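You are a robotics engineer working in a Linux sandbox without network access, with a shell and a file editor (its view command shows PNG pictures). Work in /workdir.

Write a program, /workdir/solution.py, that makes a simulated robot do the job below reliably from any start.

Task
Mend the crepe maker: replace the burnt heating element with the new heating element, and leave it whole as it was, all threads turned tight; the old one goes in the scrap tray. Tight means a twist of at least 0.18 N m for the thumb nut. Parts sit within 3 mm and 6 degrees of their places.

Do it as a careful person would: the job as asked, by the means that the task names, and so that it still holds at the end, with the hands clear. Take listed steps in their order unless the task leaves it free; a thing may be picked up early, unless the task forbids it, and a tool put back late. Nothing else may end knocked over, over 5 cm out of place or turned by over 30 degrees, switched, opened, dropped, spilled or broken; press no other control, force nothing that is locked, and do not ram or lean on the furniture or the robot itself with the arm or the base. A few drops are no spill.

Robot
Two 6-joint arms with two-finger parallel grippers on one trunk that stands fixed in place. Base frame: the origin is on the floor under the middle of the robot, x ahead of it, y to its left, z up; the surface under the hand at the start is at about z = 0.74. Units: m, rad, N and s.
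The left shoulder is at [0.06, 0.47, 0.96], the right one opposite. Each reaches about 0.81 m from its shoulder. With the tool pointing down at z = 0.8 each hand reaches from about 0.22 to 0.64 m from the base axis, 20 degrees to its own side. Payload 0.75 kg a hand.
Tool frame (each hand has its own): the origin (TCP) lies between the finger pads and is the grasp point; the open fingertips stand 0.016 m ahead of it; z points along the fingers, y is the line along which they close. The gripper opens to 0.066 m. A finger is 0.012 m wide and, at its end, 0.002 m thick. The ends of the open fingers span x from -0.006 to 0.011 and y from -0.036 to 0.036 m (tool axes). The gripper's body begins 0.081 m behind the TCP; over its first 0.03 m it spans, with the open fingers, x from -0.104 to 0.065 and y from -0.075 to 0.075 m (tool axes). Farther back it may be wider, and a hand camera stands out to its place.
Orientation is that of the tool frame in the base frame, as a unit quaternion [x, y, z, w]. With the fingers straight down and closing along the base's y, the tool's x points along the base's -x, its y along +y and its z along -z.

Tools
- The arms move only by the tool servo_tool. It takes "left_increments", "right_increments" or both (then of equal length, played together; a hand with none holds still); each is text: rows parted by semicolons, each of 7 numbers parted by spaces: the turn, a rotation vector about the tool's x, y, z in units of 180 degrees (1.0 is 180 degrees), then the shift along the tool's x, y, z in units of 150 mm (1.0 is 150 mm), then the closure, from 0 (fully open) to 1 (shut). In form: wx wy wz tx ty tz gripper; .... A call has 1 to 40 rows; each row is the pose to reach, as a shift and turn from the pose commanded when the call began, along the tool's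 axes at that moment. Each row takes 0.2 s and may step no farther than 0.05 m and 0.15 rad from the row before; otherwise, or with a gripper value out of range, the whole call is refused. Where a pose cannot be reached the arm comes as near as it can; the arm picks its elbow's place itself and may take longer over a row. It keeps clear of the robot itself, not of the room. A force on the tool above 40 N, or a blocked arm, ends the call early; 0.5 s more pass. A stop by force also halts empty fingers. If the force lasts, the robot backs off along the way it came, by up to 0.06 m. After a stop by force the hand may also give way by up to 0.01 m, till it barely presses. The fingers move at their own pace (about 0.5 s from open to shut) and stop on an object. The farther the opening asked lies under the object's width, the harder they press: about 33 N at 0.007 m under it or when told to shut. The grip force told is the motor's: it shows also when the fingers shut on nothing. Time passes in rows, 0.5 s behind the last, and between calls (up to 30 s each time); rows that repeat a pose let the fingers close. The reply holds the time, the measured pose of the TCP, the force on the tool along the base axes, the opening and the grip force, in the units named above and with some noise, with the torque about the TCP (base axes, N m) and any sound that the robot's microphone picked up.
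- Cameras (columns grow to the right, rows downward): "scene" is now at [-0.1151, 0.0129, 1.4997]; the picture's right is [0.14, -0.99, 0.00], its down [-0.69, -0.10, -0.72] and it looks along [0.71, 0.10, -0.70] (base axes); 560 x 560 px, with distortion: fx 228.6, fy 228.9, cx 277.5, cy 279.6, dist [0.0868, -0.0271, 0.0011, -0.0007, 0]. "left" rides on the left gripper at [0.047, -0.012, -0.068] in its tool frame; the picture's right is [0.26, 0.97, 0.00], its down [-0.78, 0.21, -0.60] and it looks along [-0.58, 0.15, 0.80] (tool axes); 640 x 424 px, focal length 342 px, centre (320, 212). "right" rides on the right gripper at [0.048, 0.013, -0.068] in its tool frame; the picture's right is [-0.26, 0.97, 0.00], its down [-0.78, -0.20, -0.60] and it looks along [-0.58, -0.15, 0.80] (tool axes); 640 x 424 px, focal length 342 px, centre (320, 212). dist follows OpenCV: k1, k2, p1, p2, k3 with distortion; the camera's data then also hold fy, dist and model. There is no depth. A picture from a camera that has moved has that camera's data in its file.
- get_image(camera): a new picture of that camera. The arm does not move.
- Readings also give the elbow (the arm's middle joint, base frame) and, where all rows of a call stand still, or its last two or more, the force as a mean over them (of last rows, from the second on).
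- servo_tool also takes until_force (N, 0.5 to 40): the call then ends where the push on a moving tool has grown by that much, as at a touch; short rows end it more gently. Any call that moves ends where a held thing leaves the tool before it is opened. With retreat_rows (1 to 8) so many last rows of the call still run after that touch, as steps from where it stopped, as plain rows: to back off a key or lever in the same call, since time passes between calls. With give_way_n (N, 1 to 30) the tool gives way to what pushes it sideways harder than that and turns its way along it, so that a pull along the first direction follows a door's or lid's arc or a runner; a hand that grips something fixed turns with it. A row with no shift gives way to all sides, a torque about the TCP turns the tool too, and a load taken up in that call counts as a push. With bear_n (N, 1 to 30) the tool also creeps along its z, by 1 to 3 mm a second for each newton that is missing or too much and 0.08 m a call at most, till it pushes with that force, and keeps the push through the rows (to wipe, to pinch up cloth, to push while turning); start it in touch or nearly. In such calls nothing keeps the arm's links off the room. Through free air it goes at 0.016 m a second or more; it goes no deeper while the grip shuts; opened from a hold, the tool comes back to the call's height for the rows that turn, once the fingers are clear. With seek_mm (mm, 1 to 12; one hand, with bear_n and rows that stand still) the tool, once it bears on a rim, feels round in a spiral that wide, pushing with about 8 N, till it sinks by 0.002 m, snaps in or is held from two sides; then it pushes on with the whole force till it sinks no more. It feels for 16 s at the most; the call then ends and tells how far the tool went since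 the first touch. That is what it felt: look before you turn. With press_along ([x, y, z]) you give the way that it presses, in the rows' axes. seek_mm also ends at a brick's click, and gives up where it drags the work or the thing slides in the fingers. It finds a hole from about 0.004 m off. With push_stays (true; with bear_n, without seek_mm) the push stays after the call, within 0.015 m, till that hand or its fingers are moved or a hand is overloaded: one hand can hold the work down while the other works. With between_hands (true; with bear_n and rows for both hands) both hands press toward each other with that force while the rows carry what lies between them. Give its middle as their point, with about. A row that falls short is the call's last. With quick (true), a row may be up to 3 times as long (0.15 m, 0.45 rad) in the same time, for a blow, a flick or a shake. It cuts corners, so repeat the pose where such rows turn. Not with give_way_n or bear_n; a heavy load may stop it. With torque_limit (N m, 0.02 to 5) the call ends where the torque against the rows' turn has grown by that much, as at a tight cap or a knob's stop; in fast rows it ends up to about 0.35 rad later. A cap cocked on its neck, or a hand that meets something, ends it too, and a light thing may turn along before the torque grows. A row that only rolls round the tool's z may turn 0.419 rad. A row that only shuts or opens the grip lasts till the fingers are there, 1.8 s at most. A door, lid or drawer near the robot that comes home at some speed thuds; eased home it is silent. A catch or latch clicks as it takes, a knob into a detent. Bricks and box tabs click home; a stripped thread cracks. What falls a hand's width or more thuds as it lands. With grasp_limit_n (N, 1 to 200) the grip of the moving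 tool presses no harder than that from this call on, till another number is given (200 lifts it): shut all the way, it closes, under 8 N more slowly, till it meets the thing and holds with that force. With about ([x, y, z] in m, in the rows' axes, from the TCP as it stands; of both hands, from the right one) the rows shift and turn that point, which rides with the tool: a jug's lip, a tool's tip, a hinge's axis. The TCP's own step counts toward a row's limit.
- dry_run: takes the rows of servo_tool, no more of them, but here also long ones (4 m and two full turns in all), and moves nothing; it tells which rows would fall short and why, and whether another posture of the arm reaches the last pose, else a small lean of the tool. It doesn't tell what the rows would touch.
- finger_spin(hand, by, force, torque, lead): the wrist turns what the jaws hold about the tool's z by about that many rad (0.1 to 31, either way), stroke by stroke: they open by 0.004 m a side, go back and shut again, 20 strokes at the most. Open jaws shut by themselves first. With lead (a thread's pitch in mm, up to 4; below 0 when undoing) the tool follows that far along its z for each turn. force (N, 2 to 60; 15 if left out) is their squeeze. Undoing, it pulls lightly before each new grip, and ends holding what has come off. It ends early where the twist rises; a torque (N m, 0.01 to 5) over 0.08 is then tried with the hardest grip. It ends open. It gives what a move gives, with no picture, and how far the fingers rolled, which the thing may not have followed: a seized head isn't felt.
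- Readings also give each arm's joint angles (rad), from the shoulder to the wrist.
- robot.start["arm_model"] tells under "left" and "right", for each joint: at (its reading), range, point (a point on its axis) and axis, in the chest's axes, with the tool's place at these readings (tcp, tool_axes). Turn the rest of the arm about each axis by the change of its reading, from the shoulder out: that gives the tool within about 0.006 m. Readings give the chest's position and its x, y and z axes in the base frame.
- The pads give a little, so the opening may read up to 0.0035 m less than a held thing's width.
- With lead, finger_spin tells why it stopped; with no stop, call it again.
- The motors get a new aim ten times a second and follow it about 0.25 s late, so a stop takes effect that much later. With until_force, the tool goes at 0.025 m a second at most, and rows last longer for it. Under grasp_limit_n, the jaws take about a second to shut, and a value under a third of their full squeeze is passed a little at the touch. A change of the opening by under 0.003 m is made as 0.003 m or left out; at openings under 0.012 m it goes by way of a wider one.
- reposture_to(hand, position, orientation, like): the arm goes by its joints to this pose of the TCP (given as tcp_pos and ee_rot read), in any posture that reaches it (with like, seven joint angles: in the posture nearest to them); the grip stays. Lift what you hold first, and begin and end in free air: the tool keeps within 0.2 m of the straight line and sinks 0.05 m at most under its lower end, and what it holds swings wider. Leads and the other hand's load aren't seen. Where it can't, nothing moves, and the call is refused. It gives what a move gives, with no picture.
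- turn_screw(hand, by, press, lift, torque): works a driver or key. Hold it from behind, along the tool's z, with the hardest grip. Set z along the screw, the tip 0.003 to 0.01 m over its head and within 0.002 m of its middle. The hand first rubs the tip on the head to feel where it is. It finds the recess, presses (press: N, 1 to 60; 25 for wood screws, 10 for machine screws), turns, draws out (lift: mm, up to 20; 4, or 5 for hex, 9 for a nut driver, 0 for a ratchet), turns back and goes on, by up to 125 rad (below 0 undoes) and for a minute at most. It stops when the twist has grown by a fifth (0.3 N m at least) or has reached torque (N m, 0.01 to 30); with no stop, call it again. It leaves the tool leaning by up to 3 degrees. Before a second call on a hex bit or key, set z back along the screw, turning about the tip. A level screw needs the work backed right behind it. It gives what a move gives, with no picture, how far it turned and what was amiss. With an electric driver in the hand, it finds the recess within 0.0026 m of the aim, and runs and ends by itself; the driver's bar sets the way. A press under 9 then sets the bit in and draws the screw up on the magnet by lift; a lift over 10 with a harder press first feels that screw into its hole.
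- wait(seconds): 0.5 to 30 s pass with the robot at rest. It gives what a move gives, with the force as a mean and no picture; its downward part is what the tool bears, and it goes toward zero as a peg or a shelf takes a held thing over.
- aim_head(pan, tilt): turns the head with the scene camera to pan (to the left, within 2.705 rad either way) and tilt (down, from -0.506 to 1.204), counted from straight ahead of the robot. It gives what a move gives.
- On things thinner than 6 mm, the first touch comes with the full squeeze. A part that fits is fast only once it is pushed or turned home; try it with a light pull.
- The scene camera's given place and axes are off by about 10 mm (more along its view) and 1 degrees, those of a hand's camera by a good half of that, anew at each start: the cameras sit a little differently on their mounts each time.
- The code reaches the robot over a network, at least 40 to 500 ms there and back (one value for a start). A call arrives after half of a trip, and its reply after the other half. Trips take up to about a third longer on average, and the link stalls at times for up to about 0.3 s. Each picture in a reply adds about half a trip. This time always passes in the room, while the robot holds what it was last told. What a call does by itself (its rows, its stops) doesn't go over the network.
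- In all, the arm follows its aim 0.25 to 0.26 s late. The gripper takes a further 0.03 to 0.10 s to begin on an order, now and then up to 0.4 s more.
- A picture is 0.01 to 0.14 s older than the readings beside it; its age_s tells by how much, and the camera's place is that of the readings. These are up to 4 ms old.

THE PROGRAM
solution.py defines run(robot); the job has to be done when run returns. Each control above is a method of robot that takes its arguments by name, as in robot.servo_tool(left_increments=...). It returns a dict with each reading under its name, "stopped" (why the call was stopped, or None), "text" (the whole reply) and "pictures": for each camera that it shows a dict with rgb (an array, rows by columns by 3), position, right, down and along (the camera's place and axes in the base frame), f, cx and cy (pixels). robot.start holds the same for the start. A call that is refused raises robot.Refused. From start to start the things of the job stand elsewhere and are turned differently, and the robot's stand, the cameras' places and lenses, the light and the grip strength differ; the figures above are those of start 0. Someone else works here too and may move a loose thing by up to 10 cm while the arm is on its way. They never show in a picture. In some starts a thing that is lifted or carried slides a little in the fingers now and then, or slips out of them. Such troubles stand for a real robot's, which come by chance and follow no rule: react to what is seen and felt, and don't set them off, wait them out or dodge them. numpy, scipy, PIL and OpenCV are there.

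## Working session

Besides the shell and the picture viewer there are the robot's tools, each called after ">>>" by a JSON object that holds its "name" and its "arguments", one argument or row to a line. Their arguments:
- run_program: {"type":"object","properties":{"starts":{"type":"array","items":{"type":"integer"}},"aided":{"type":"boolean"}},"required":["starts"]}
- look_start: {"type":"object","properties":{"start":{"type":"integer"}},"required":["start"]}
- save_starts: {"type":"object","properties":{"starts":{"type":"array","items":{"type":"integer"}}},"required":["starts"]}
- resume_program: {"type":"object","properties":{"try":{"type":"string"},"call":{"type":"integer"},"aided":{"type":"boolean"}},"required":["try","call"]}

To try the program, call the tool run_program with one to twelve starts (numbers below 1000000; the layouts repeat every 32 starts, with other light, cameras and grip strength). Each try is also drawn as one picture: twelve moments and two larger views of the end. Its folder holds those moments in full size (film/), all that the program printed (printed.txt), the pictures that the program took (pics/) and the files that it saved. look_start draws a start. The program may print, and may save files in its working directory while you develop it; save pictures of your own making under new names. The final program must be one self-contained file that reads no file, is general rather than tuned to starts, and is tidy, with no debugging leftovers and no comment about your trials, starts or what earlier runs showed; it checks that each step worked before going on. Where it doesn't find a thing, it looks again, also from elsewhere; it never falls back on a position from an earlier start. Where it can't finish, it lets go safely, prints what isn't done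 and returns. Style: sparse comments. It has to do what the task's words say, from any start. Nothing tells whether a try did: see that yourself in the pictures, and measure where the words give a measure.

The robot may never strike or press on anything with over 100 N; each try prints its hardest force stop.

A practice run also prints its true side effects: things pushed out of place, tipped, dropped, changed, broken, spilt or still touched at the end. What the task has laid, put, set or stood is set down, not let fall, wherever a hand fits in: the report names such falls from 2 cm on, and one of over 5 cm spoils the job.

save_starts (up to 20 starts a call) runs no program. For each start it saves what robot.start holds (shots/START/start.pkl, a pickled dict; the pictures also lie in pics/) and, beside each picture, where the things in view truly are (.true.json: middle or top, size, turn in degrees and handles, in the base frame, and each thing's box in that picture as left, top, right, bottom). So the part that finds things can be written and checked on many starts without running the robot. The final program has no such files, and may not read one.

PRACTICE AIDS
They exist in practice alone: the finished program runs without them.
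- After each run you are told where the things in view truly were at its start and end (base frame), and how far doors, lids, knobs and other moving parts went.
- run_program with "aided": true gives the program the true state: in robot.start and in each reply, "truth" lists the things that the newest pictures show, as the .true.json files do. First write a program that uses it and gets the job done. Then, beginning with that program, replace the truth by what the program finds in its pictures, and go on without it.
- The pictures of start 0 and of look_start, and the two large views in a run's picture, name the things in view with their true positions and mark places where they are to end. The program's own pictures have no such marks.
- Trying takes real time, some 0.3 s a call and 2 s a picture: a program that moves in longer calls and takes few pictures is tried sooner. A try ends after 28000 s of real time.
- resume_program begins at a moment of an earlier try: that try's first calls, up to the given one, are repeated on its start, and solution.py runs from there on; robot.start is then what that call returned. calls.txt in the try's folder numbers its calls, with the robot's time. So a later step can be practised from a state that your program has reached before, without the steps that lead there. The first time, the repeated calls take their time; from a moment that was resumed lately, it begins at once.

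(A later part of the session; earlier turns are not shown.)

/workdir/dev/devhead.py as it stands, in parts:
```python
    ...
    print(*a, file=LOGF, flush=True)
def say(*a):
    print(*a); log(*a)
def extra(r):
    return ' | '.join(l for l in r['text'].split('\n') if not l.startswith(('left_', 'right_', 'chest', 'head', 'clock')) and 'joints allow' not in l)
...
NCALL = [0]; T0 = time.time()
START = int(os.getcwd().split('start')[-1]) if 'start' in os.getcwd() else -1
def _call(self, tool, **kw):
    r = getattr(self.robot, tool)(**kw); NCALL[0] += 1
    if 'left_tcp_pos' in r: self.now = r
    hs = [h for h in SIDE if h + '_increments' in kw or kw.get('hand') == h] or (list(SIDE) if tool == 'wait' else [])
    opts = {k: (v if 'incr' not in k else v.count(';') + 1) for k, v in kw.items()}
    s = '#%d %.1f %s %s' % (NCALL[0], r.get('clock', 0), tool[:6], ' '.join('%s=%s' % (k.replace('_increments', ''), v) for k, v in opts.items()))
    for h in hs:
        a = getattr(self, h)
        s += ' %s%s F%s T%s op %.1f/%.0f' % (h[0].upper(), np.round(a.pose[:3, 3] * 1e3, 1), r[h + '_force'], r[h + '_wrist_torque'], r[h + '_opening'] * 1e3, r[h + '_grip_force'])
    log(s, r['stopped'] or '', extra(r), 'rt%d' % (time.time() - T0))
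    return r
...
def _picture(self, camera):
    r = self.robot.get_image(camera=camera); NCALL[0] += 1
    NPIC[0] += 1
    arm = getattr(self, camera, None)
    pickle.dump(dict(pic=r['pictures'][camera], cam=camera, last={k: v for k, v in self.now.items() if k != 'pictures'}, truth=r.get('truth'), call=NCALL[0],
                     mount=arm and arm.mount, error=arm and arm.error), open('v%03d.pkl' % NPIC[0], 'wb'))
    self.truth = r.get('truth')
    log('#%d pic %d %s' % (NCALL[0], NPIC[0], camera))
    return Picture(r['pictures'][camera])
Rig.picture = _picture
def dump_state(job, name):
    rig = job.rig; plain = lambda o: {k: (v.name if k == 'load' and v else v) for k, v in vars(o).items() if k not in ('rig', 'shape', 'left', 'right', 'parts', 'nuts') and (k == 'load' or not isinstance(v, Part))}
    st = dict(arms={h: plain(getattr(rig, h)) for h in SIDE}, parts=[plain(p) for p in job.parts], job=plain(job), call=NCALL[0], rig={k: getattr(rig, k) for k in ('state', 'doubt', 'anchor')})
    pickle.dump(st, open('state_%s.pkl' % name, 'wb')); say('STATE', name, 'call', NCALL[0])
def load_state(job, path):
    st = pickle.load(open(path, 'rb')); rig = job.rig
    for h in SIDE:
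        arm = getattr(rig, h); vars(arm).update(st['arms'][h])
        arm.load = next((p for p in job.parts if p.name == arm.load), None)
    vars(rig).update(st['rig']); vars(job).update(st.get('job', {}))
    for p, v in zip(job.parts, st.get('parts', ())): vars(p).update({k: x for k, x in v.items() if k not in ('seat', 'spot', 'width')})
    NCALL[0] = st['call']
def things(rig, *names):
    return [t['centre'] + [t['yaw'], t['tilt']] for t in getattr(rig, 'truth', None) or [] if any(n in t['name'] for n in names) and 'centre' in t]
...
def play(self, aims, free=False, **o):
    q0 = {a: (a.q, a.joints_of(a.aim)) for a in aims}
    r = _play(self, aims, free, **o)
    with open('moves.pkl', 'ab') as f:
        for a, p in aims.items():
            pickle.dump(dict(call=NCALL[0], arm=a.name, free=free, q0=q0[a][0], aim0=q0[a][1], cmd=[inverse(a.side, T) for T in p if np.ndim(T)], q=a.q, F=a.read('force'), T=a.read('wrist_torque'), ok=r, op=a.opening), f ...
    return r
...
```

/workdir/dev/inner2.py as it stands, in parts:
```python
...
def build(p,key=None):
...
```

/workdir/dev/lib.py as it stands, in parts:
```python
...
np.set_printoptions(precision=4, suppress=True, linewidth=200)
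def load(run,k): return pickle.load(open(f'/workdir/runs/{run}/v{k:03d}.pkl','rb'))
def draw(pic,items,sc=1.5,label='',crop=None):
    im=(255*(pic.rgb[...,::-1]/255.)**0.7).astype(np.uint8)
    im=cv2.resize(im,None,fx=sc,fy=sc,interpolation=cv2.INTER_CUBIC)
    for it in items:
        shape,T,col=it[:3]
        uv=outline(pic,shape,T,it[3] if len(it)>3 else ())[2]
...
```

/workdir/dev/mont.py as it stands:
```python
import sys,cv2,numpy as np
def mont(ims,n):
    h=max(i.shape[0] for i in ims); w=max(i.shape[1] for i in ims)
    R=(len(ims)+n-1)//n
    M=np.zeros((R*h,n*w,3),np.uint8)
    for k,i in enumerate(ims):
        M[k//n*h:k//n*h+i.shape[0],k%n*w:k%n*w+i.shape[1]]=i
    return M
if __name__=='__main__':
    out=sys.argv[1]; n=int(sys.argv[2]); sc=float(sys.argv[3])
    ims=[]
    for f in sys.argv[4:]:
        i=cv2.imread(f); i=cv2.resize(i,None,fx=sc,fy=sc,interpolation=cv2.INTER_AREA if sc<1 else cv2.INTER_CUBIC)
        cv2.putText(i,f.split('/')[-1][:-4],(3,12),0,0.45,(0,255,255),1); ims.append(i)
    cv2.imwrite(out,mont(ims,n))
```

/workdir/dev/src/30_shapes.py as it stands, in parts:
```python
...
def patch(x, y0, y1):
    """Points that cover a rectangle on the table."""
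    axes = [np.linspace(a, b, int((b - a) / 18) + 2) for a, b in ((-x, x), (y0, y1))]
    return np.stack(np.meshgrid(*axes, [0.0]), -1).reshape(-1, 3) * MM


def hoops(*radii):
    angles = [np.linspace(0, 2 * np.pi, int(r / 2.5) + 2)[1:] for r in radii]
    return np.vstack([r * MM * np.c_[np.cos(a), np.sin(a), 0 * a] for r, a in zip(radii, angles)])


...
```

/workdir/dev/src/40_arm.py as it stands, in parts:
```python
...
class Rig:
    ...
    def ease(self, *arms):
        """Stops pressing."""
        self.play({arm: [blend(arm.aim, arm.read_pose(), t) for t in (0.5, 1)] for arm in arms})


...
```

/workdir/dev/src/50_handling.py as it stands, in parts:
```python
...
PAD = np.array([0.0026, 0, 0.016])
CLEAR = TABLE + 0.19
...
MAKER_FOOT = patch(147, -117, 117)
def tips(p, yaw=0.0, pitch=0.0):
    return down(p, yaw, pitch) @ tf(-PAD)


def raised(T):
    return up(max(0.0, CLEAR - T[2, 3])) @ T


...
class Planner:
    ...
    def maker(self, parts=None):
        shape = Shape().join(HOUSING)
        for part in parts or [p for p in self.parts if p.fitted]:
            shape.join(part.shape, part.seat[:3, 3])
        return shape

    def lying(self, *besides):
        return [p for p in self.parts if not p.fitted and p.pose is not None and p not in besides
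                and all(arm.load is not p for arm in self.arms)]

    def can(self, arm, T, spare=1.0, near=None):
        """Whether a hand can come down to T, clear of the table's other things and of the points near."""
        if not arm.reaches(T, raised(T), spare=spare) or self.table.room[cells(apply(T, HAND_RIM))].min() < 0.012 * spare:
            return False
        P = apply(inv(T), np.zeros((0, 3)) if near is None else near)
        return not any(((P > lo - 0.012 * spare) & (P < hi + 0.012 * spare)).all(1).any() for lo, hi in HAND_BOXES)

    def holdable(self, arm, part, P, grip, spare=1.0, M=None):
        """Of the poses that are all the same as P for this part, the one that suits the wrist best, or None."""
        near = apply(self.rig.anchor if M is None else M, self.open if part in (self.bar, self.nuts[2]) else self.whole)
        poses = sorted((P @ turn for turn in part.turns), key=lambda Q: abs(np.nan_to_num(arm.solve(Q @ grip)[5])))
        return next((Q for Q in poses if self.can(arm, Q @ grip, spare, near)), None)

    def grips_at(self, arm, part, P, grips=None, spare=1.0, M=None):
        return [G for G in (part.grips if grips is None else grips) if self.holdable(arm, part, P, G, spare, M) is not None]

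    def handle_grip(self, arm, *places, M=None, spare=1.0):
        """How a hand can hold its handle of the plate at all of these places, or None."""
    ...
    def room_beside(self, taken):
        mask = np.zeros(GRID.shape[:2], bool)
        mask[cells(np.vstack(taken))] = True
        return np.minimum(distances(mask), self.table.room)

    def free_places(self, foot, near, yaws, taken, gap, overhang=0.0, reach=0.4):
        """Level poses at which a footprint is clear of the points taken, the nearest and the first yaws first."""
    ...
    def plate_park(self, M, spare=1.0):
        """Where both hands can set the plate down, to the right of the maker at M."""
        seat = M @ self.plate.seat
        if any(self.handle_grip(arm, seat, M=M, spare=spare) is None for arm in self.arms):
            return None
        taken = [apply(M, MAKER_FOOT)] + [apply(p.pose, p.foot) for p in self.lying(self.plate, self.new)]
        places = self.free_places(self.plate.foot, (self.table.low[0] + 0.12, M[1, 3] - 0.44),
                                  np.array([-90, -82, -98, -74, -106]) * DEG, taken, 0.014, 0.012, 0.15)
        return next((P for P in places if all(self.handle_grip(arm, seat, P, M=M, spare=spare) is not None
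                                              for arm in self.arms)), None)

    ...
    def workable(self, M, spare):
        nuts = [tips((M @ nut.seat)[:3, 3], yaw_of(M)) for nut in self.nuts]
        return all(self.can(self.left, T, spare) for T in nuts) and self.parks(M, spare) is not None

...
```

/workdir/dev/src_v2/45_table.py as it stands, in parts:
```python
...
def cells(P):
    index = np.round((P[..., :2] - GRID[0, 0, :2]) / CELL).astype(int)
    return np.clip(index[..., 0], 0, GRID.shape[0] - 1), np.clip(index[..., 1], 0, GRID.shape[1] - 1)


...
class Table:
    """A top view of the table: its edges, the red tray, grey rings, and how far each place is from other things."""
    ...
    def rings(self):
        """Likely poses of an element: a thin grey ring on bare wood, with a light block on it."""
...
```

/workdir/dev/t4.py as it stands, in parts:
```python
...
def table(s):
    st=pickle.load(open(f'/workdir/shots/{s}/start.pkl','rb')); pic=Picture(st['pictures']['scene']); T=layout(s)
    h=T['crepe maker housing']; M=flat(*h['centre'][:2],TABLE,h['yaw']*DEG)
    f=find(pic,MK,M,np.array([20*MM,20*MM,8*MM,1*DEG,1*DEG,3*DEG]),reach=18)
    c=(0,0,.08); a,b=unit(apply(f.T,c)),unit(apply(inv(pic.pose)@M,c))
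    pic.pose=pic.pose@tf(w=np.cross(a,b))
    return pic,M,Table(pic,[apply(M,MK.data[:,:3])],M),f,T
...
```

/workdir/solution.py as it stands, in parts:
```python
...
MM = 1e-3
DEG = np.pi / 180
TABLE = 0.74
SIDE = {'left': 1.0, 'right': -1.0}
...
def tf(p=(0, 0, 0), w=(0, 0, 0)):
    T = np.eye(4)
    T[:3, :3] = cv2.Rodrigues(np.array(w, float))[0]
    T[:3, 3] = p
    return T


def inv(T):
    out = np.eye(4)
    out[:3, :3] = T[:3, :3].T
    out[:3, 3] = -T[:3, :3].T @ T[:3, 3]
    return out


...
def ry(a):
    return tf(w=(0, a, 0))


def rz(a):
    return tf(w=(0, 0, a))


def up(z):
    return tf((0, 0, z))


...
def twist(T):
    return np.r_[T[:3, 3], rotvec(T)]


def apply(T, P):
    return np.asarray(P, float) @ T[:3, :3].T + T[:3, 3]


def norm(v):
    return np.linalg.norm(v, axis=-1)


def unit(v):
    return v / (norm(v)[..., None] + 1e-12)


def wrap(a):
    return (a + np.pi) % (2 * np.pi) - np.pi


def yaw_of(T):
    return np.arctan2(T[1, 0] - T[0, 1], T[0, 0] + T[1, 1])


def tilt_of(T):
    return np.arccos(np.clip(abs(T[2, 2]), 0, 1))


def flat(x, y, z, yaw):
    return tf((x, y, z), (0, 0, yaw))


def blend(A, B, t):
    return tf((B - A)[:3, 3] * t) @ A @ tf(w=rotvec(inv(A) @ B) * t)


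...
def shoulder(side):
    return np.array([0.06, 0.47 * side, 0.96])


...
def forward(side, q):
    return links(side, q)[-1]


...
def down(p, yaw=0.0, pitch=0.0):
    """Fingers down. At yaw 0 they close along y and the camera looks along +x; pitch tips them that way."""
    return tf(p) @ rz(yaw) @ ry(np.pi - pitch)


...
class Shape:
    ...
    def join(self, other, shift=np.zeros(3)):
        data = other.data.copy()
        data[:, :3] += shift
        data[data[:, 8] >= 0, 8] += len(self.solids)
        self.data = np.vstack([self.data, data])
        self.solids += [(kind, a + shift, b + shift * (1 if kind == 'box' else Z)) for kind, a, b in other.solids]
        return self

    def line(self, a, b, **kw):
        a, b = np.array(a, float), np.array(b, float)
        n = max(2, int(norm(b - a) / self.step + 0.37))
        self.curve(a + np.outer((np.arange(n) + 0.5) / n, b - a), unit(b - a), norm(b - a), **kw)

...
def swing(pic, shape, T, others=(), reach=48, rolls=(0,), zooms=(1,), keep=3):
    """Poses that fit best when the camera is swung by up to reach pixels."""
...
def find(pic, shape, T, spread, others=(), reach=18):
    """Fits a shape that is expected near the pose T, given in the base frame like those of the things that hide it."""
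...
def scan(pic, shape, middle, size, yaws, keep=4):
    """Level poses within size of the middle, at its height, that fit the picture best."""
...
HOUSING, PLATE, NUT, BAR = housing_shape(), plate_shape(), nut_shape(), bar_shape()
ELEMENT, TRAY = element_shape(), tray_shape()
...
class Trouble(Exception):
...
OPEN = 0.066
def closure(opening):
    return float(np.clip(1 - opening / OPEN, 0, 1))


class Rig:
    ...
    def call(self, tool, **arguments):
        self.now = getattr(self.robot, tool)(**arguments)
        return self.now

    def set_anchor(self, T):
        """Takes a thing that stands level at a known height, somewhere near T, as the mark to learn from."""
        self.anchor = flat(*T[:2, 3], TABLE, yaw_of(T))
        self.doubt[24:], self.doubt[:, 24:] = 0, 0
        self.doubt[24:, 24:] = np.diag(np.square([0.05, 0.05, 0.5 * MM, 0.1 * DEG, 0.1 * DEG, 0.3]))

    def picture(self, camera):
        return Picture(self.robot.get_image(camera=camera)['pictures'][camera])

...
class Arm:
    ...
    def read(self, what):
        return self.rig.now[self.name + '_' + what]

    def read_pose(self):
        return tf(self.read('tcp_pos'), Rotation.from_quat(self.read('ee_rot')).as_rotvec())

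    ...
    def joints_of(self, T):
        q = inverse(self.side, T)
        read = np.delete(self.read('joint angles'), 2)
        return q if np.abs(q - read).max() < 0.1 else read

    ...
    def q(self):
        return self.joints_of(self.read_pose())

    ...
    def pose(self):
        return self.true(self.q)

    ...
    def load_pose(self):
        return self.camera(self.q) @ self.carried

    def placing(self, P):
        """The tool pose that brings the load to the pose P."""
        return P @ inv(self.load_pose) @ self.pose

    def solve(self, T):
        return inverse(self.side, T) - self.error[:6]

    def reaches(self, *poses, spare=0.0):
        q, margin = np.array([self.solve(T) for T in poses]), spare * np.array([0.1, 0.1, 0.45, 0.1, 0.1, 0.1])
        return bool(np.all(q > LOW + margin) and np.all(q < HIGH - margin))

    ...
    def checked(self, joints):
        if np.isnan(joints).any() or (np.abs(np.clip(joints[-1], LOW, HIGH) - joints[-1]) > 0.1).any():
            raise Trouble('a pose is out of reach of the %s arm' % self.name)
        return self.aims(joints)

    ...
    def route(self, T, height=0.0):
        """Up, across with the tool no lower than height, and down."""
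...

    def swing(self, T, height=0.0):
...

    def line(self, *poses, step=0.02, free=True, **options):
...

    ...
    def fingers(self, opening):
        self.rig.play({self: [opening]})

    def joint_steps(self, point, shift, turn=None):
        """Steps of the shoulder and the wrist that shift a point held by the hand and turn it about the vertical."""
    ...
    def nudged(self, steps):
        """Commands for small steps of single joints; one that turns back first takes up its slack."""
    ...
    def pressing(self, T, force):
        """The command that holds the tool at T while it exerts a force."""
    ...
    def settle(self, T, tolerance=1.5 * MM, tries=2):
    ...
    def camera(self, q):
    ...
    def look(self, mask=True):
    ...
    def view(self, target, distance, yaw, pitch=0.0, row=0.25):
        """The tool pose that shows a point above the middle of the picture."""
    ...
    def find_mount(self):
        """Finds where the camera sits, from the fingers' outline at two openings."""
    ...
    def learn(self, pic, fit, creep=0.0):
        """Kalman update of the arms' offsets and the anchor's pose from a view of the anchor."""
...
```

```bash
cd /workdir/dev; git init -q . 2>/dev/null; mv src/50_handling.py src/50_planner.py
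cat > src/55_looking.py <<'EOF'


# ---------------------------------------------------------------- looking

TRACKED = np.array([4 * MM] * 3 + [1 * DEG] * 3)
ROUGH = np.array([15 * MM] * 3 + [4 * DEG] * 3)
FAR = np.array([20 * MM, 20 * MM, 8 * MM, 1 * DEG, 1 * DEG, 5 * DEG])
LYING = np.array([8 * MM, 8 * MM, 3 * MM, 0.7 * DEG, 0.7 * DEG, 5 * DEG])
HELD = np.array([3 * MM] * 3 + [4 * DEG] * 3)
HEAD_POSES = [(0.0, 0.8), (0.3, 0.9), (-0.3, 0.9)]


class Looking(Planner):
    def rest(self, *arms):
        """Takes hands out of the way and out of the scene camera's view."""
        poses = {arm: down((0.2, 0.7 * arm.side, 0.99), 0.5 * arm.side) for arm in arms}
        routes = {arm: arm.route(T, CLEAR) for arm, T in poses.items() if norm((T - arm.pose)[:3, 3]) > 0.05}
        if routes:
            self.rig.move(routes, free=True)

    def alone(self, arm):
        self.rest(*(other for other in self.arms if other is not arm))

    def face(self, arm, target, distance, turn=0.0):
        """Points a hand's camera at a target from above, if the arm can."""
        way = target - shoulder(arm.side)
        for turn, pitch in ((t, p) for t in (turn, turn / 2, 0) for p in (-0.15, 0, 0.2, 0.4, 0.6, 0.8)):
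            T = raised(arm.view(target, distance, np.arctan2(way[1], way[0]) + turn, pitch))
            if self.can(arm, T, 0.7):
                self.alone(arm)
                arm.swing(T, CLEAR)
                return True
        return False

    def see_load(self, arm, pic):
        for spread, reach in ((HELD, 18), (4 * HELD, 60)):
            fit = find(pic, arm.load.shape, arm.load_pose, spread, reach=reach)
            log('load %.2f %d' % (fit.share, fit.count), reach, mmdeg(inv(arm.carried) @ fit.T), 'tilt %.1f' % (tilt_of(pic.pose @ fit.T) / DEG))
            if fit.share > 0.65:
                arm.carried = fit.T
                return True
        return False

    def see(self, arm, need=False, moved=False):
        """Looks with a hand's camera, and notes where its load is and, if it shows, the maker."""
        pic, M = arm.look(), self.rig.anchor
        load_seen = not arm.load or self.see_load(arm, pic)
        hiding = [(arm.load.shape, arm.load_pose)] if arm.load else []
        tries = [(ROUGH, 84)] if moved or arm.views < 2 else [(TRACKED, 12), (ROUGH, 60)][:1 + need]
        for spread, reach in tries:
            fit = find(pic, self.maker(), M, spread, hiding, reach)
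            pic.maker_seen = fit.share > 0.66 and fit.count > (120 if reach > 20 else 70)
            if pic.maker_seen:
                if moved:
                    self.rig.set_anchor(M)
                arm.learn(pic, fit, 0.3 * MM if reach != 60 else 10 * MM)
                break
        log('maker %.2f %d' % (fit.share, fit.count), reach, mmdeg(inv(M) @ self.rig.anchor), mmdeg(inv(self.rig.anchor) @ pic.pose @ fit.T))
        if need and not (pic.maker_seen and load_seen):
            raise Trouble('the %s is not where it was expected' % ('maker' if load_seen else arm.load.name))
        return pic

    def spot(self, arm, pic, part, spread=LYING, reach=18, guess=None):
        """Finds a part that lies near where it is thought to be."""
        guess = part.pose if guess is None else guess
        fit = find(pic, part.shape, guess, spread, [(arm.load.shape, arm.load_pose)] if arm.load else [], reach)
        P = pic.pose @ fit.T
        log('spot', part.name, '%.2f %d' % (fit.share, fit.count), mmdeg(inv(guess) @ P))
        twins = [p.pose for p in self.lying(part) if p.shape is part.shape]
        if fit.share < 0.68 or fit.count < 30 or any(norm((P - Q)[:3, 3]) < 0.02 for Q in twins):
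            return False
        points = part.shape.data[:, :3]
        nearest = points[norm(apply(P, points) - arm.pose[:3, 3]).argmin()]
        part.pose, part.astray = flat(*(apply(P, nearest) - apply(rz(yaw_of(P)), nearest)), yaw_of(P)), False
        return True

    def scene(self, attempt=0):
        self.rest(*self.arms)
        if attempt:
            pan, tilt = HEAD_POSES[attempt - 1]
            self.rig.call('aim_head', pan=pan, tilt=tilt)
        return self.rig.picture('scene')

    def find_maker(self):
        """Finds the maker with the scene camera, and then from near by. It has its socket toward the robot."""
        for attempt in range(len(HEAD_POSES) + 1):
            pic, shape = self.scene(attempt), self.maker()
            guesses = scan(pic, shape, np.array([0.55, 0, TABLE]), (0.25, 0.6), np.arange(-175, 0, 7) * DEG, 5)
            fit = max((find(pic, shape, T, FAR) for T in guesses), key=lambda f: f.share * f.count)
            log('scene maker %.2f %d' % (fit.share, fit.count), mmdeg(pic.pose @ fit.T))
            if fit.share < 0.55:
                continue
            self.rig.set_anchor(pic.pose @ fit.T)
            self.table = self.read_table(pic)
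            seen = [self.face(self.left, apply(self.rig.anchor, (x, 0, 0.1)), distance, turn)
                    and self.see(self.left, moved=x == 0).maker_seen
                    for x, distance, turn in ((0, 0.33, 0), (0.02, 0.26, -0.9), (-0.1, 0.2, 1.0))]
            if sum(seen) >= 2:
                self.table = self.read_table(pic)
                return
        raise Trouble('the maker cannot be found')

    def read_table(self, pic):
        """Sets the scene camera's aim right by the maker, and maps the table."""
        M, shape, middle = self.rig.anchor, self.maker(), (0, 0, 0.07)
        fit = find(pic, shape, M, FAR)
        log('table: maker %.2f %d' % (fit.share, fit.count), mmdeg(inv(M) @ pic.pose @ fit.T))
        if fit.share > 0.55:
            pic.pose = pic.pose @ tf(w=np.cross(unit(apply(fit.T, middle)), unit(apply(inv(pic.pose) @ M, middle))))
        known = [(M, shape)] + [(p.pose, p.shape) for p in self.lying() if p is self.plate]
        return Table(pic, [apply(P, s.data[:, :3]) for P, s in known], M)

    def suggested(self, part):
        """Where the last scene picture shows something like the part."""
        twins = [p.pose for p in self.lying(part) if p.shape is part.shape]
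        poses = self.table.rings() if part.shape is ELEMENT else [self.table.tray] if part is self.tray else []
        return [P for P in poses if P is not None and all(norm((P - Q)[:2, 3]) > 0.05 for Q in twins)]

    def survey(self, *parts):
        for attempt in range(len(HEAD_POSES) + 1):
            if attempt or not parts:
                self.table = self.read_table(self.scene(max(0, attempt - 1)))
            if all(self.suggested(part) for part in parts):
                for part in parts:
                    part.pose, part.astray = self.suggested(part)[0], True
                log('table', self.table.low, self.table.high, [mmdeg(part.pose) for part in parts])
                return
        raise Trouble('the %s cannot be found' % ' or the '.join(part.name for part in parts))

    def guesses(self, part):
        middle = np.r_[part.pose[:2, 3], TABLE]
        yield middle
        if part.shape is ELEMENT or part is self.tray:
            self.survey()
            yield from (P[:3, 3] for P in self.suggested(part))
        for radius, count in ((0.1, 4), (0.22, 7)):
            for angle in np.arange(count) * 2 * np.pi / count:
                yield middle + radius * rz(angle)[:3, 0]

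    def search(self, part):
        """Looks for a part with the hand cameras: where it was, where the scene camera suggests, and round about."""
        yaws = [0] if part.shape is NUT else np.arange(0, 360 / len(part.turns), 8) * DEG
        for middle in self.guesses(part):
            arms = sorted(self.arms, key=lambda arm: norm(middle - shoulder(arm.side)))
            arm = self.table.over(middle, 0.03) and next((arm for arm in arms if self.face(arm, middle, 0.28)), None)
            if arm:
                pic = self.see(arm)
                for guess in scan(pic, part.shape, middle, 0.13, yaws, 5 if part.shape is NUT else 9):
                    if self.spot(arm, pic, part, LYING * (1, 1, 2, 2, 2, 1), guess=guess):
                        return
        raise Trouble('the %s cannot be found' % part.name)
EOF
cat > src/60_handling.py <<'EOF'


# ---------------------------------------------------------------- taking, putting and fitting

FINGER_ROOM = 0.018


class Handling(Looking):
    def holds(self, arm, part):
        return abs(arm.opening - part.width) < 0.004

    def attach(self, arm, part, pose):
        arm.load, arm.carried = part, inv(arm.camera(arm.q)) @ pose
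        part.fitted = False

    def take(self, arm, part, grip):
        """Picks a part up, from its seat or from the table, at the tool pose grip in the part's frame."""
        self.alone(arm)
        arm.grip = closure(part.width + FINGER_ROOM)
        arm.swing(up(0.035) @ part.pose @ grip, CLEAR)
        pic = self.see(arm, need=part.fitted)
        if part.fitted:
            part.pose = self.seat(part)
            if not self.spot(arm, pic, part, TRACKED):
                raise Trouble('the %s is not in its seat' % part.name)
        elif not self.spot(arm, pic, part, reach=40):
            part.astray = True
            raise Trouble('the %s is not where it lay' % part.name)
        arm.line(part.pose @ grip, step=0.012)
        arm.settle(part.pose @ grip)
        arm.fingers(0)
        if not self.holds(arm, part):
            part.astray = not part.fitted
            raise Trouble('the fingers missed the %s' % part.name)
        self.attach(arm, part, part.pose)

    def lift(self, arm, height=0.03):
        arm.line(up(height) @ arm.pose, step=0.012)
        self.see(arm)

    def release(self, arm):
        part = arm.load
        part.pose, arm.load = arm.load_pose, None
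        arm.fingers(part.width + FINGER_ROOM)
        arm.line(up(0.035) @ arm.pose)

    def put(self, arm, place):
        part = arm.load
        arm.swing(arm.placing(up(0.014) @ place), CLEAR)
        self.see(arm)
        arm.line(arm.placing(up(0.0005) @ place), step=0.006, free=False)
        self.release(arm)
        part.astray = not self.spot(arm, arm.look(), part, guess=place)

    def lay(self, arm, places):
        """Puts what a hand holds down at the first of the places that it reaches."""
        grip = inv(arm.load_pose) @ arm.pose
        for spare, place in ((s, P) for s in (0.8, 0.2) for P in places):
            place = self.holdable(arm, arm.load, place, grip, spare)
            if place is not None:
                return self.put(arm, place)
        raise Trouble('there is no place within reach for the %s' % arm.load.name)

    def pick(self, arm, part, grips, spare):
        """Takes a part from the table with the first of the grips that the arm can use."""
        grips = self.grips_at(arm, part, part.pose, grips, spare)
        if grips:
            part.pose = self.holdable(arm, part, part.pose, grips[0], spare)
            self.take(arm, part, grips[0])
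            self.lift(arm)
        return bool(grips)

    def reaching(self, arm, part, places, spare):
        return [G for G in part.grips if any(self.grips_at(arm, part, P, [G], spare) for P in places)]

    def transfer(self, part, places):
        """Brings a part to one of the places; where no arm reaches both ends, by way of the table between them."""
        for _ in range(3):
            if part.astray:
                self.search(part)
            for spare in (1.0, 0.3):
                grips = {arm: self.reaching(arm, part, places, spare) for arm in self.arms}
                for arm in self.arms:
                    if self.pick(arm, part, grips[arm], spare):
                        return self.lay(arm, places)
                if self.hand_over(part, grips, spare):
                    break
        raise Trouble('the %s cannot be brought to its place' % part.name)

    def hand_over(self, part, grips, spare):
        giver, taker = self.arms if part.pose[1, 3] > 0 else self.arms[::-1]
        taken = [apply(self.rig.anchor, MAKER_FOOT)] + [apply(p.pose, p.foot) for p in self.lying(part)]
        usable = self.grips_at(giver, part, part.pose, None, spare)
        yaws = np.array([-90, -120, 180, -150, -60, 150, -30, 90, 120, 0]) * DEG
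        for P in self.free_places(part.foot, (self.table.low[0] + 0.13, -0.06), yaws, taken, 0.02, reach=0.16):
            if self.grips_at(giver, part, P, usable, spare + 0.2) and self.grips_at(taker, part, P, grips[taker], spare + 0.4):
                self.pick(giver, part, self.grips_at(giver, part, P, usable, spare + 0.2), spare)
                self.lay(giver, [P])
                return True
        return False

    # Below, holes names for each arm at work the point of the load that has to pass over a pin.

    def borne(self, holes):
        """The pose of a load that is held by one hand or by two."""
        if len(holes) == 1:
            return next(iter(holes)).load_pose
        a, b = (apply(arm.load_pose, holes[arm]) for arm in self.arms)
        x = unit(b - a)
        P = flat(*(a + b) / 2, np.arctan2(x[1], x[0])) @ ry(-np.arcsin(x[2]))
        return P @ tf(-sum(holes.values()) / 2)

    def bring(self, holes, *places, step=0.006, free=True):
        P, way = self.borne(holes), []
        for A, B in zip((P,) + places, places):
            move = twist(inv(A) @ B)
            n = int(max(norm(move[:3]) / step, norm(move[3:]) / 0.05)) + 1
            way += [blend(A, B, k / n) @ inv(P) for k in range(1, n + 1)]
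        self.rig.move({arm: arm.checked([arm.solve(D @ arm.pose) for D in way]) for arm in holes}, free)

    def offset(self, arm, hole):
        """How far a hole of the load is from its place, along the maker's axes."""
        return apply(inv(self.seat(arm.load)) @ arm.load_pose, hole) - hole

    def shoulder_step(self, arm, hole, height):
        """The step of the shoulder alone that lowers a hole to a height over its place."""
        depth = max(0.0, self.offset(arm, hole)[2] - height)
        return np.eye(6)[1] * arm.joint_steps(apply(arm.load_pose, hole), -depth * Z)[1]

    def sink(self, holes, height):
        self.rig.move({arm: arm.nudged(self.shoulder_step(arm, hole, height)) for arm, hole in holes.items()})
        for arm in holes:
            self.see(arm)
        log('sunk', [np.round((self.offset(arm, hole)) * 1e3, 1) for arm, hole in holes.items()], [arm.read('force') for arm in holes])
        return max(self.offset(arm, hole)[2] for arm, hole in holes.items())

    def aim_at(self, holes, mouth, oriented):
        """Hovers just over the pins' tips, and turns the wrists till the shoulders need only sink."""
        for _ in range(6):
            for arm in holes:
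                self.see(arm, need=True)
            misses = {arm: mouth * Z - self.offset(arm, hole) for arm, hole in holes.items()}
            along, steps = np.mean([miss[0] for miss in misses.values()]), {}
            for arm, hole in holes.items():
                shift = self.rig.anchor[:3, :3] @ (along, *misses[arm][1:])
                turn = wrap(yaw_of(self.rig.anchor) - yaw_of(arm.load_pose)) if oriented else None
                step = arm.joint_steps(apply(arm.load_pose, hole), shift, turn)
                step[1] *= 1 + 2 * MM / shift[2] if shift[2] < -3.2 * MM else 0
                steps[arm] = step * (np.abs(step) > [1, 0, 1, 2.2e-3, 2.2e-3, 5e-3])
            log('aim', [np.round(m * 1e3, 1) for m in misses.values()], [np.round(s * 1e3, 1) for s in steps.values()])
            if not np.any(list(steps.values())):
                return
            self.rig.move({arm: arm.nudged(step) for arm, step in steps.items()})

    def feel_round(self, holes, radius, oriented):
        """Circles with the wrists while the load bears on the pins."""
        t = np.arange(1, 19) / 18
        path = np.vstack([np.c_[np.cos(16 * t), np.sin(16 * t), 0 * t, np.sin(11 * t) / 0.09] * (radius * t)[:, None], np.zeros(4)])
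        aims = {}
        for arm, hole in holes.items():
            start, point = arm.joints_of(arm.aim), apply(arm.load_pose, hole)
            steps = [arm.joint_steps(point, p[:3], p[3] if oriented else None) * (0, 0, 0, 1, 1, 1) for p in path]
            aims[arm] = [forward(arm.side, start + step) for step in steps]
        self.rig.move(aims)

    def slip_on(self, holes, mouth, oriented=False):
        """Lowers the load till its holes have passed the tips of their pins, at the height mouth over its seat."""
        part = next(iter(holes)).load
        for attempt in range(4):
            seat = self.seat(part)
            if part.shape is NUT:
                seat = flat(*seat[:3, 3], yaw_of(self.borne(holes)))
            self.bring(holes, up(mouth + 0.008) @ seat, free=attempt == 0)
            self.aim_at(holes, mouth, oriented)
            if self.sink(holes, mouth - 0.005) < mouth - 0.002:
                return
            self.feel_round(holes, (3 + attempt) * MM, oriented)
            if self.sink(holes, mouth - 0.003) < mouth - 0.002:
                return
        raise Trouble('the %s does not go on' % part.name)

    def offer(self, part, seat, mouth):
        """Carries a part with the left hand to over its pins."""
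        arm = self.left
        if arm.load is part and tilt_of(inv(arm.load_pose) @ arm.pose) > 0.1:
            self.lay(arm, [part.park])
        if arm.load is not part:
            if part.astray:
                self.search(part)
            grips = [G for G in part.grips[:2] if self.can(arm, seat @ G, 0.5)]
            if not self.pick(arm, part, grips, 0.3):
                self.transfer(part, [part.park])
                raise Trouble('the %s lay out of reach' % part.name)
        arm.swing(arm.placing(up(mouth + 0.02) @ seat), CLEAR)
        self.see(arm, need=True)
        if tilt_of(inv(arm.load_pose) @ arm.pose) > 0.1:
            raise Trouble('the %s is askew in the fingers' % part.name)

    def leave_seated(self, arm):
        """Lets go of a part in its seat, and looks whether it sits right."""
        part = arm.load
        self.rig.ease(arm)
        self.release(arm)
        part.fitted = True
        self.check_seated(arm, part)

    def check_seated(self, arm, part):
        pic = self.see(arm, need=True)
        fit = find(pic, part.shape, self.seat(part), TRACKED * (1, 1, 1, 3, 3, 3), [(HOUSING, self.rig.anchor)])
        P = inv(self.seat(part)) @ pic.pose @ fit.T
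        say('seated', part.name, '%.2f' % fit.share, mmdeg(P), np.round((apply(P, part.spot) - part.spot) * 1e3, 1))
        return fit.share > 0.6 and norm(apply(P, part.spot) - part.spot) < 0.0025 and tilt_of(P) < 3 * DEG
EOF
cat > src/65_nuts.py <<'EOF'


# ---------------------------------------------------------------- the thumb nuts

ROLL_END = 2.85
PERCH, STUD_TIP = 6 * MM, 14 * MM
ASTRIDE = 0.04
ORIGIN = np.zeros(3)


def rolled(A, angle, shift=0.0):
    n = int(abs(angle) / 0.415) + 1
    return [up(shift * k / n) @ A @ rz(angle * k / n) for k in range(1, n + 1)]


class Nuts(Handling):
    def over(self, nut, roll, lift=0.0):
        """The left hand upright round a nut, its last joint at roll."""
        T = tips(apply(nut.pose, nut.spot) + lift * Z)
        return T @ tf(PAD) @ rz(self.left.solve(T)[5] - roll) @ tf(-PAD)

    def straddle(self, nut, roll):
        arm = self.left
        self.alone(arm)
        nut.pose = self.seat(nut)
        arm.grip = closure(ASTRIDE)
        arm.swing(self.over(nut, roll, 0.026), CLEAR)
        pic = self.see(arm)
        if not self.spot(arm, pic, nut, TRACKED * (2, 2, 2, 1, 1, 1), 40, self.seat(nut)):
            raise Trouble('the %s is not on its stud' % nut.name)
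        arm.line(self.over(nut, roll), step=0.012)

    def centre(self, nut, roll):
        """Brings the open fingers round a nut, and tells how far it stands over its seat."""
        arm = self.left
        if abs(arm.q[5] - roll) > 0.5 or arm.opening < ASTRIDE - 0.005:
            arm.fingers(ASTRIDE)
            self.straddle(nut, roll)
        if not self.spot(arm, arm.look(), nut, TRACKED * (1.5, 1.5, 1.5, 1, 1, 1)):
            raise Trouble('the %s is not on its stud' % nut.name)
        for _ in range(3):
            if np.all(np.abs(apply(inv(arm.pose) @ nut.pose, nut.spot) - PAD) < [0.002, 0.003, 0.002]):
                break
            arm.line(self.over(nut, roll))
        log('risen %.1f' % ((nut.pose - self.seat(nut))[2, 3] * 1e3))
        return (nut.pose - self.seat(nut))[2, 3]

    def on_axis(self, nut):
        """The command that puts the hand's axis on the nut's."""
        return tf((nut.pose - self.left.pose)[:3, 3] * (1, 1, 0)) @ self.left.read_pose()

    def stroke(self, nut, angle, back=True):
        """Shuts the fingers and turns; then opens them and turns back."""
        A = self.on_axis(nut)
        steps = [0.0, A] + rolled(A, angle, 0.001 if angle < 0 else -0.002)
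        nut.pose = up(-angle / (2 * np.pi) * 0.9 * MM) @ nut.pose
        return self.rig.play({self.left: steps + ([ASTRIDE] + rolled(steps[-1], -angle) if back else [])})

    def turn_back(self, angle):
        self.rig.play({self.left: [ASTRIDE] + rolled(self.left.aim, angle)})

    def unscrew(self, nut):
        arm = self.left
        self.straddle(nut, -ROLL_END)
        for count in range(16):
            risen = self.centre(nut, -ROLL_END)
            nearly = count >= 6 or (risen > 5.5 * MM and count > 0)
            if not self.stroke(nut, -2 * ROLL_END, back=not nearly) or not nearly:
                continue
            if self.holds(arm, nut):
                arm.line(up(0.007) @ arm.pose, free=False)
                say('lift', count, arm.read('force'))
                if arm.read('force')[2] > -9:
                    self.attach(arm, nut, tf(apply(arm.pose, PAD) - nut.spot))
                    return self.lift(arm)
                self.rig.ease(arm)
            self.turn_back(2 * ROLL_END)
        raise Trouble('the %s does not come off' % nut.name)

    def perch(self, nut):
        """Sets a nut on its stud, the camera looking across the maker."""
        arm, inward = self.left, -np.sign(nut.seat[0, 3])
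        self.offer(nut, self.seat(nut) @ rz(np.pi / 2 - 0.8 * inward if inward else 0.8), STUD_TIP)
        self.slip_on({arm: ORIGIN}, STUD_TIP)
        self.sink({arm: ORIGIN}, PERCH - MM)
        nut.pose, nut.fitted, arm.load = tf(arm.load_pose[:3, 3]), True, None
        self.rig.ease(arm)
        self.turn_back(arm.q[5] - ROLL_END)

    def wind(self, nut):
        """A slow stroke; where it meets resistance, twists on as hard as the grip allows and tells the torque."""
        arm, A = self.left, self.on_axis(nut)
        self.rig.play({arm: [0.0, A]})
        turns = [up(-0.001) @ A @ rz(2 * ROLL_END * k / 30) for k in range(1, 31)]
        if self.rig.play({arm: turns}, torque_limit=0.12):
            self.turn_back(-2 * ROLL_END)
            return 0.0
        torque = 0.0
        while torque < 0.45 and self.holds(arm, nut) and len(turns) > 26 and arm.q[5] > -ROLL_END:
            self.rig.play({arm: [arm.aim @ rz(0.05)]})
            torque, turns = max(torque, arm.read('wrist_torque')[2]), turns[1:]
        self.turn_back(arm.q[5] - ROLL_END)
        return torque

    def tighten(self, nut):
        torque = 0.0
        for count in range(16):
            risen = self.centre(nut, ROLL_END)
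            friction = min(abs(self.left.read('wrist_torque')[2]), 0.14) if count else 0.14
            if torque > friction + 0.22 and risen < 1.2 * MM:
                say('tight', nut.name, count, torque, friction, '%.1f' % (risen * 1e3))
                return self.left.line(up(0.035) @ self.left.pose)
            if risen > 1.5 * MM and count < 7:
                self.stroke(nut, 2 * ROLL_END)
            else:
                torque = self.wind(nut)
        raise Trouble('the %s does not get tight' % nut.name)
EOF
cat > src/70_job.py <<'EOF'


# ---------------------------------------------------------------- the job

EAR = 0.13
PLUG_MOUTH, BAR_MOUTHS, PLATE_MOUTH = 11 * MM, (23.5 * MM, 11.5 * MM), 19.5 * MM
OVER_STUDS = 0.07


def ears(M):
    return apply(M, [(-EAR, 0, 0), (EAR, 0, 0)])


def towed(M, g, goal):
    """The poses that the maker takes while its ear on the side g is drawn straight to goal."""
    ear, tail, way = apply(M, (g * EAR, 0, 0)), apply(M, (-g * 0.2, 0, 0)), []
    for p in np.linspace(ear, goal, int(norm(goal - ear) / 0.012) + 2)[1:]:
        ahead = unit(p - tail)
        tail = p - (0.2 + EAR) * ahead
        way.append(flat(*(p - EAR * ahead), np.arctan2(g * ahead[1], g * ahead[0])))
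    return way


class Job(Nuts):
    def prepare(self):
        for arm in self.arms:
            arm.grip = 0.0
        stands = [(0.36, 0.42), (0.3, 0.3), (0.34, 0.55)]
        self.rig.move({arm: arm.route(down((0.36, 0.42 * arm.side, 0.97))) for arm in self.arms}, free=True)
        for arm in self.arms:
            for x, y in stands[1:]:
                if arm.find_mount():
                    break
                arm.swing(down((x, y * arm.side, 0.97), 0.6 * arm.side))
        self.find_maker()
        self.home = self.rig.anchor if self.home is None else self.home
        self.survey(self.new, self.tray)

    # sliding the maker

    def tow_plan(self, goal):
        """Which ear to take, how, and where to draw it, to bring the maker nearer to goal."""
        M = self.rig.anchor
        room = self.room_beside([apply(p.pose, p.foot) for p in self.lying()])
        least = min(room[cells(apply(P, MAKER_FOOT))].min() for P in (M, goal))
        misses = dict(zip((-1, 1), ears(goal) - ears(M)))
        for share, g in ((s, g) for s in (1, 0.7, 0.4) for g in sorted(misses, key=lambda g: -norm(misses[g]))):
            end = apply(M, (g * EAR, 0, 0)) + share * misses[g]
            way = towed(M, g, end)
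            foot = np.array([apply(P, MAKER_FOOT) for P in way])
            if norm(share * misses[g]) < 0.014 or room[cells(foot)].min() < min(least - 0.004, 0.008):
                continue
            for pitch in np.arange(0, 0.65, 0.1) if self.table.over(foot, 0.05).all() else ():
                grip = tips((g * EAR, 0, 0.104), 0, pitch)
                if all(self.left.reaches(P @ grip, raised(P @ grip), spare=0.7) for P in (M, way[-1])):
                    return g, grip, end
        return None

    def tow(self, g, grip, end):
        arm = self.left
        self.alone(arm)
        arm.grip = closure(0.056)
        arm.swing(up(0.035) @ self.rig.anchor @ grip, CLEAR)
        self.see(arm, need=True)
        M = self.rig.anchor
        arm.line(M @ grip, step=0.012)
        arm.settle(M @ grip, 0.003)
        arm.fingers(0)
        if abs(arm.opening - 0.0355) > 0.005:
            raise Trouble('the fingers missed the ear of the plate')
        way = [up(0.004) @ P @ grip for P in towed(M, g, end)]
        if self.rig.play({arm: arm.path(way)}):
            short = (way[-1] - arm.pose)[:3, 3] * (1, 1, 0)
            self.rig.play({arm: [tf(short * t) @ arm.aim for t in (0.4, 0.8, 1.1)]})
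        say('tow', g, '%.0f' % (tilt_of(grip) / DEG), np.round((way[-1] - arm.pose)[:3, 3] * 1e3), arm.read('force'))
        self.rig.ease(arm)
        arm.fingers(0.056)
        self.rig.set_anchor(towed(M, g, np.r_[apply(arm.pose, PAD)[:2], TABLE])[-1])
        arm.line(up(0.04) @ self.rig.anchor @ grip)
        self.see(arm, need=True, moved=True)

    def slide(self, goal, good_enough):
        for _ in range(7):
            log('slide', mmdeg(self.rig.anchor), mmdeg(goal))
            if good_enough():
                return True
            plan = self.tow_plan(goal)
            if plan is None:
                return False
            self.tow(*plan)
        return good_enough()

    def draw_near(self):
        """Slides the maker to where the left hand reaches all of it from above and both hands reach its handles."""
        if not self.workable(self.rig.anchor, 0.8):
            bench = self.bench()
            if bench is None:
                raise Trouble('there is no room to work on the maker')
            self.slide(bench, lambda: norm(ears(bench) - ears(self.rig.anchor)).max() < 0.06 and self.workable(self.rig.anchor, 0.8))
            self.survey()
        self.plan_parks()
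        for distance, turn in ((0.3, 0.0), (0.2, 0.5)):
            if self.face(self.right, apply(self.rig.anchor, (0.1, 0, 0.1)), distance, turn):
                self.see(self.right)

    def slide_back(self):
        near = lambda limit: norm(ears(self.home) - ears(self.rig.anchor)).max() < limit
        if not self.slide(self.home, lambda: near(0.025)) and not near(0.05):
            raise Trouble('the maker is not back where it stood')

    def plan_parks(self):
        parks = next(filter(None, (self.parks(self.rig.anchor, spare) for spare in (1.0, 0.7, 0.4))), None)
        if parks is None:
            raise Trouble('there is no room to lay the parts aside')
        for part, place in parks.items():
            part.park = place
        log('parks', {p.name: mmdeg(P)[[0, 1, 5]].tolist() for p, P in parks.items()})

    # the plate

    def take_plate(self, other_end):
        """Takes the plate by both handles, each hand after its own look."""
        plate, seen = self.plate, {}
        if plate.astray:
            self.search(plate)
        if plate.fitted:
            plate.pose = self.seat(plate)
        plate.pose = plate.pose @ rz(np.pi * (plate.pose[1, 0] > 0))
        for arm in self.arms[::-1]:
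            grips = (self.handle_grip(arm, plate.pose, other_end, spare=spare) for spare in (1.0, 0.6, 0.2))
            grip = next((G for G in grips if G is not None), None)
            if grip is None:
                raise Trouble('a handle of the plate is out of reach')
            arm.grip = 0.0
            arm.swing(plate.pose @ grip @ up(-0.07), CLEAR)
            for back in (0.025, 0.0):
                pic = self.see(arm, need=plate.fitted)
                if plate.fitted:
                    plate.pose = self.seat(plate)
                elif not self.spot(arm, pic, plate, reach=40):
                    plate.astray = True
                    raise Trouble('the plate is not where it lay')
                arm.line(plate.pose @ grip @ up(-back), step=0.012)
            arm.settle(plate.pose @ grip, 0.002)
            seen[arm] = plate.pose
        self.rig.play({arm: [0.0] for arm in self.arms})
        if not all(self.holds(arm, plate) for arm in self.arms):
            raise Trouble('the fingers missed a handle of the plate')
        for arm in self.arms:
            self.attach(arm, plate, seen[arm])

    def carry_plate(self, place, hover):
        """Lifts the plate over the studs, carries it and brings it down to hover over a place."""
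        P = self.borne(self.holes)
        if P[2, 3] < self.seat(self.plate)[2, 3] + OVER_STUDS - 0.01:
            self.bring(self.holes, up(0.022) @ P)
        top = self.seat(self.plate)[2, 3] + OVER_STUDS
        self.bring(self.holes, flat(*P[:2, 3], top, yaw_of(P)), step=0.018)
        for places in ([], [flat(*place[:2, 3], top, yaw_of(place))]):
            if places:
                self.bring(self.holes, *places, step=0.022)
            for arm in self.arms:
                self.see(arm)
            log('plate', mmdeg(self.borne(self.holes)), [arm.read('force') for arm in self.arms])
        self.bring(self.holes, up(hover) @ place, step=0.018)
        for arm in self.arms:
            self.see(arm)

    def leave_plate(self, place):
        self.bring(self.holes, up(-0.002) @ place, free=False)
        self.plate.pose = self.borne(self.holes)
        log('plate down', mmdeg(inv(place) @ self.plate.pose), [arm.read('force') for arm in self.arms])
        self.rig.ease(*self.arms)
        for arm in self.arms:
            arm.load = None
        self.rig.play({arm: [OPEN] for arm in self.arms})
        self.rig.move({arm: arm.path([arm.pose @ up(-0.04)]) for arm in self.arms}, free=True)

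    @property
    def holes(self):
        return {arm: np.array([-arm.side * EAR, 0, 0.031]) for arm in self.arms}

    def plate_off(self):
        plate = self.plate
        if not self.left.load:
            self.take_plate(plate.park)
        self.carry_plate(plate.park, 0.014)
        self.leave_plate(plate.park)
        plate.astray = not self.spot(self.left, self.left.look(), plate)

    def plate_on(self):
        plate = self.plate
        if not self.left.load:
            self.take_plate(self.seat(plate))
        self.carry_plate(self.seat(plate), PLATE_MOUTH + 0.022)
        self.slip_on(self.holes, PLATE_MOUTH)
        self.leave_plate(self.seat(plate))
        plate.fitted = True
        if not all([self.check_seated(arm, plate) for arm in self.arms]):
            say('plate not seated')

    # the inside

    def remove(self, part):
        """Takes a part out of the maker and lays it aside."""
        arm = self.left
        if part.fitted and part.shape is NUT:
            self.unscrew(part)
        elif part.fitted:
            part.pose = self.seat(part)
            self.take(arm, part, part.grips[0])
            if part is self.old:
                self.unplug()
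            arm.line(up(0.03) @ arm.pose, step=0.008, free=False)
            self.lift(arm, 0.02)
        if arm.load:
            self.lay(arm, [part.park])
        if part.astray:
            self.search(part)

    def unplug(self):
        arm, P = self.left, self.left.pose
        for force in (12, 20, 28, 36, 44, 52):
            self.rig.move({arm: [blend(arm.aim, arm.pressing(P, force * Z), t) for t in (0.5, 1)]})
            say('pull', force, arm.read('force'), np.round((arm.pose - P)[:3, 3] * 1e3, 1))
            if (arm.pose - P)[2, 3] > 0.005:
                return
        raise Trouble('the burnt element does not come out')

    def plug_in(self):
        arm, new = self.left, self.new
        self.offer(new, self.seat(new), PLUG_MOUTH + 0.01)
        self.slip_on({arm: new.spot}, PLUG_MOUTH, oriented=True)
        P = arm.placing(self.seat(new))
        for force in (8, 16, 24, 30, 35):
            self.rig.play({arm: [blend(arm.aim, arm.pressing(P, -force * Z), t) for t in (0.33, 0.66, 1)]})
            self.see(arm)
            say('push', force, arm.read('force'), np.round(self.offset(arm, new.spot) * 1e3, 1), extra(self.rig.now))
            if force > 20 and self.offset(arm, new.spot)[2] < MM:
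                return self.leave_seated(arm)
        raise Trouble('the new element does not go home')

    def bar_on(self):
        arm, bar = self.left, self.bar
        self.offer(bar, self.seat(bar), BAR_MOUTHS[0])
        for mouth in BAR_MOUTHS:
            self.slip_on({arm: ORIGIN}, mouth, oriented=True)
        self.bring({arm: ORIGIN}, up(-MM) @ self.seat(bar), free=False)
        self.leave_seated(arm)

    def screw_on(self, nut):
        if not nut.fitted:
            self.perch(nut)
        self.tighten(nut)

    def tray_places(self):
        """Poses of an element that lies flat in the tray, those nearest to its middle first."""
        shifts = sorted(((x, y, 0.004) for x in (0, -0.012, 0.012) for y in (0, -0.012, 0.012)), key=lambda s: norm(np.array(s)))
        return [self.tray.pose @ tf(shift) @ rz(yaw) @ tf((0, 0.006, 0)) for shift in shifts for yaw in np.arange(24) * np.pi / 12]

    def scrap(self):
        self.search(self.tray)
        self.transfer(self.old, self.tray_places())
        if self.old.astray:
            self.search(self.old)
        inside = apply(inv(self.tray.pose) @ self.old.pose, np.vstack([hoops(76), patch(20, -88, -62)]))
        say('in tray', np.abs(inside).max(0))
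        if np.abs(inside[:, :2]).max() > 0.11:
            raise Trouble('the burnt element does not lie inside the tray')

    def steps(self):
        left, right, inner = self.nuts
        return [('find the maker and the parts', self.prepare),
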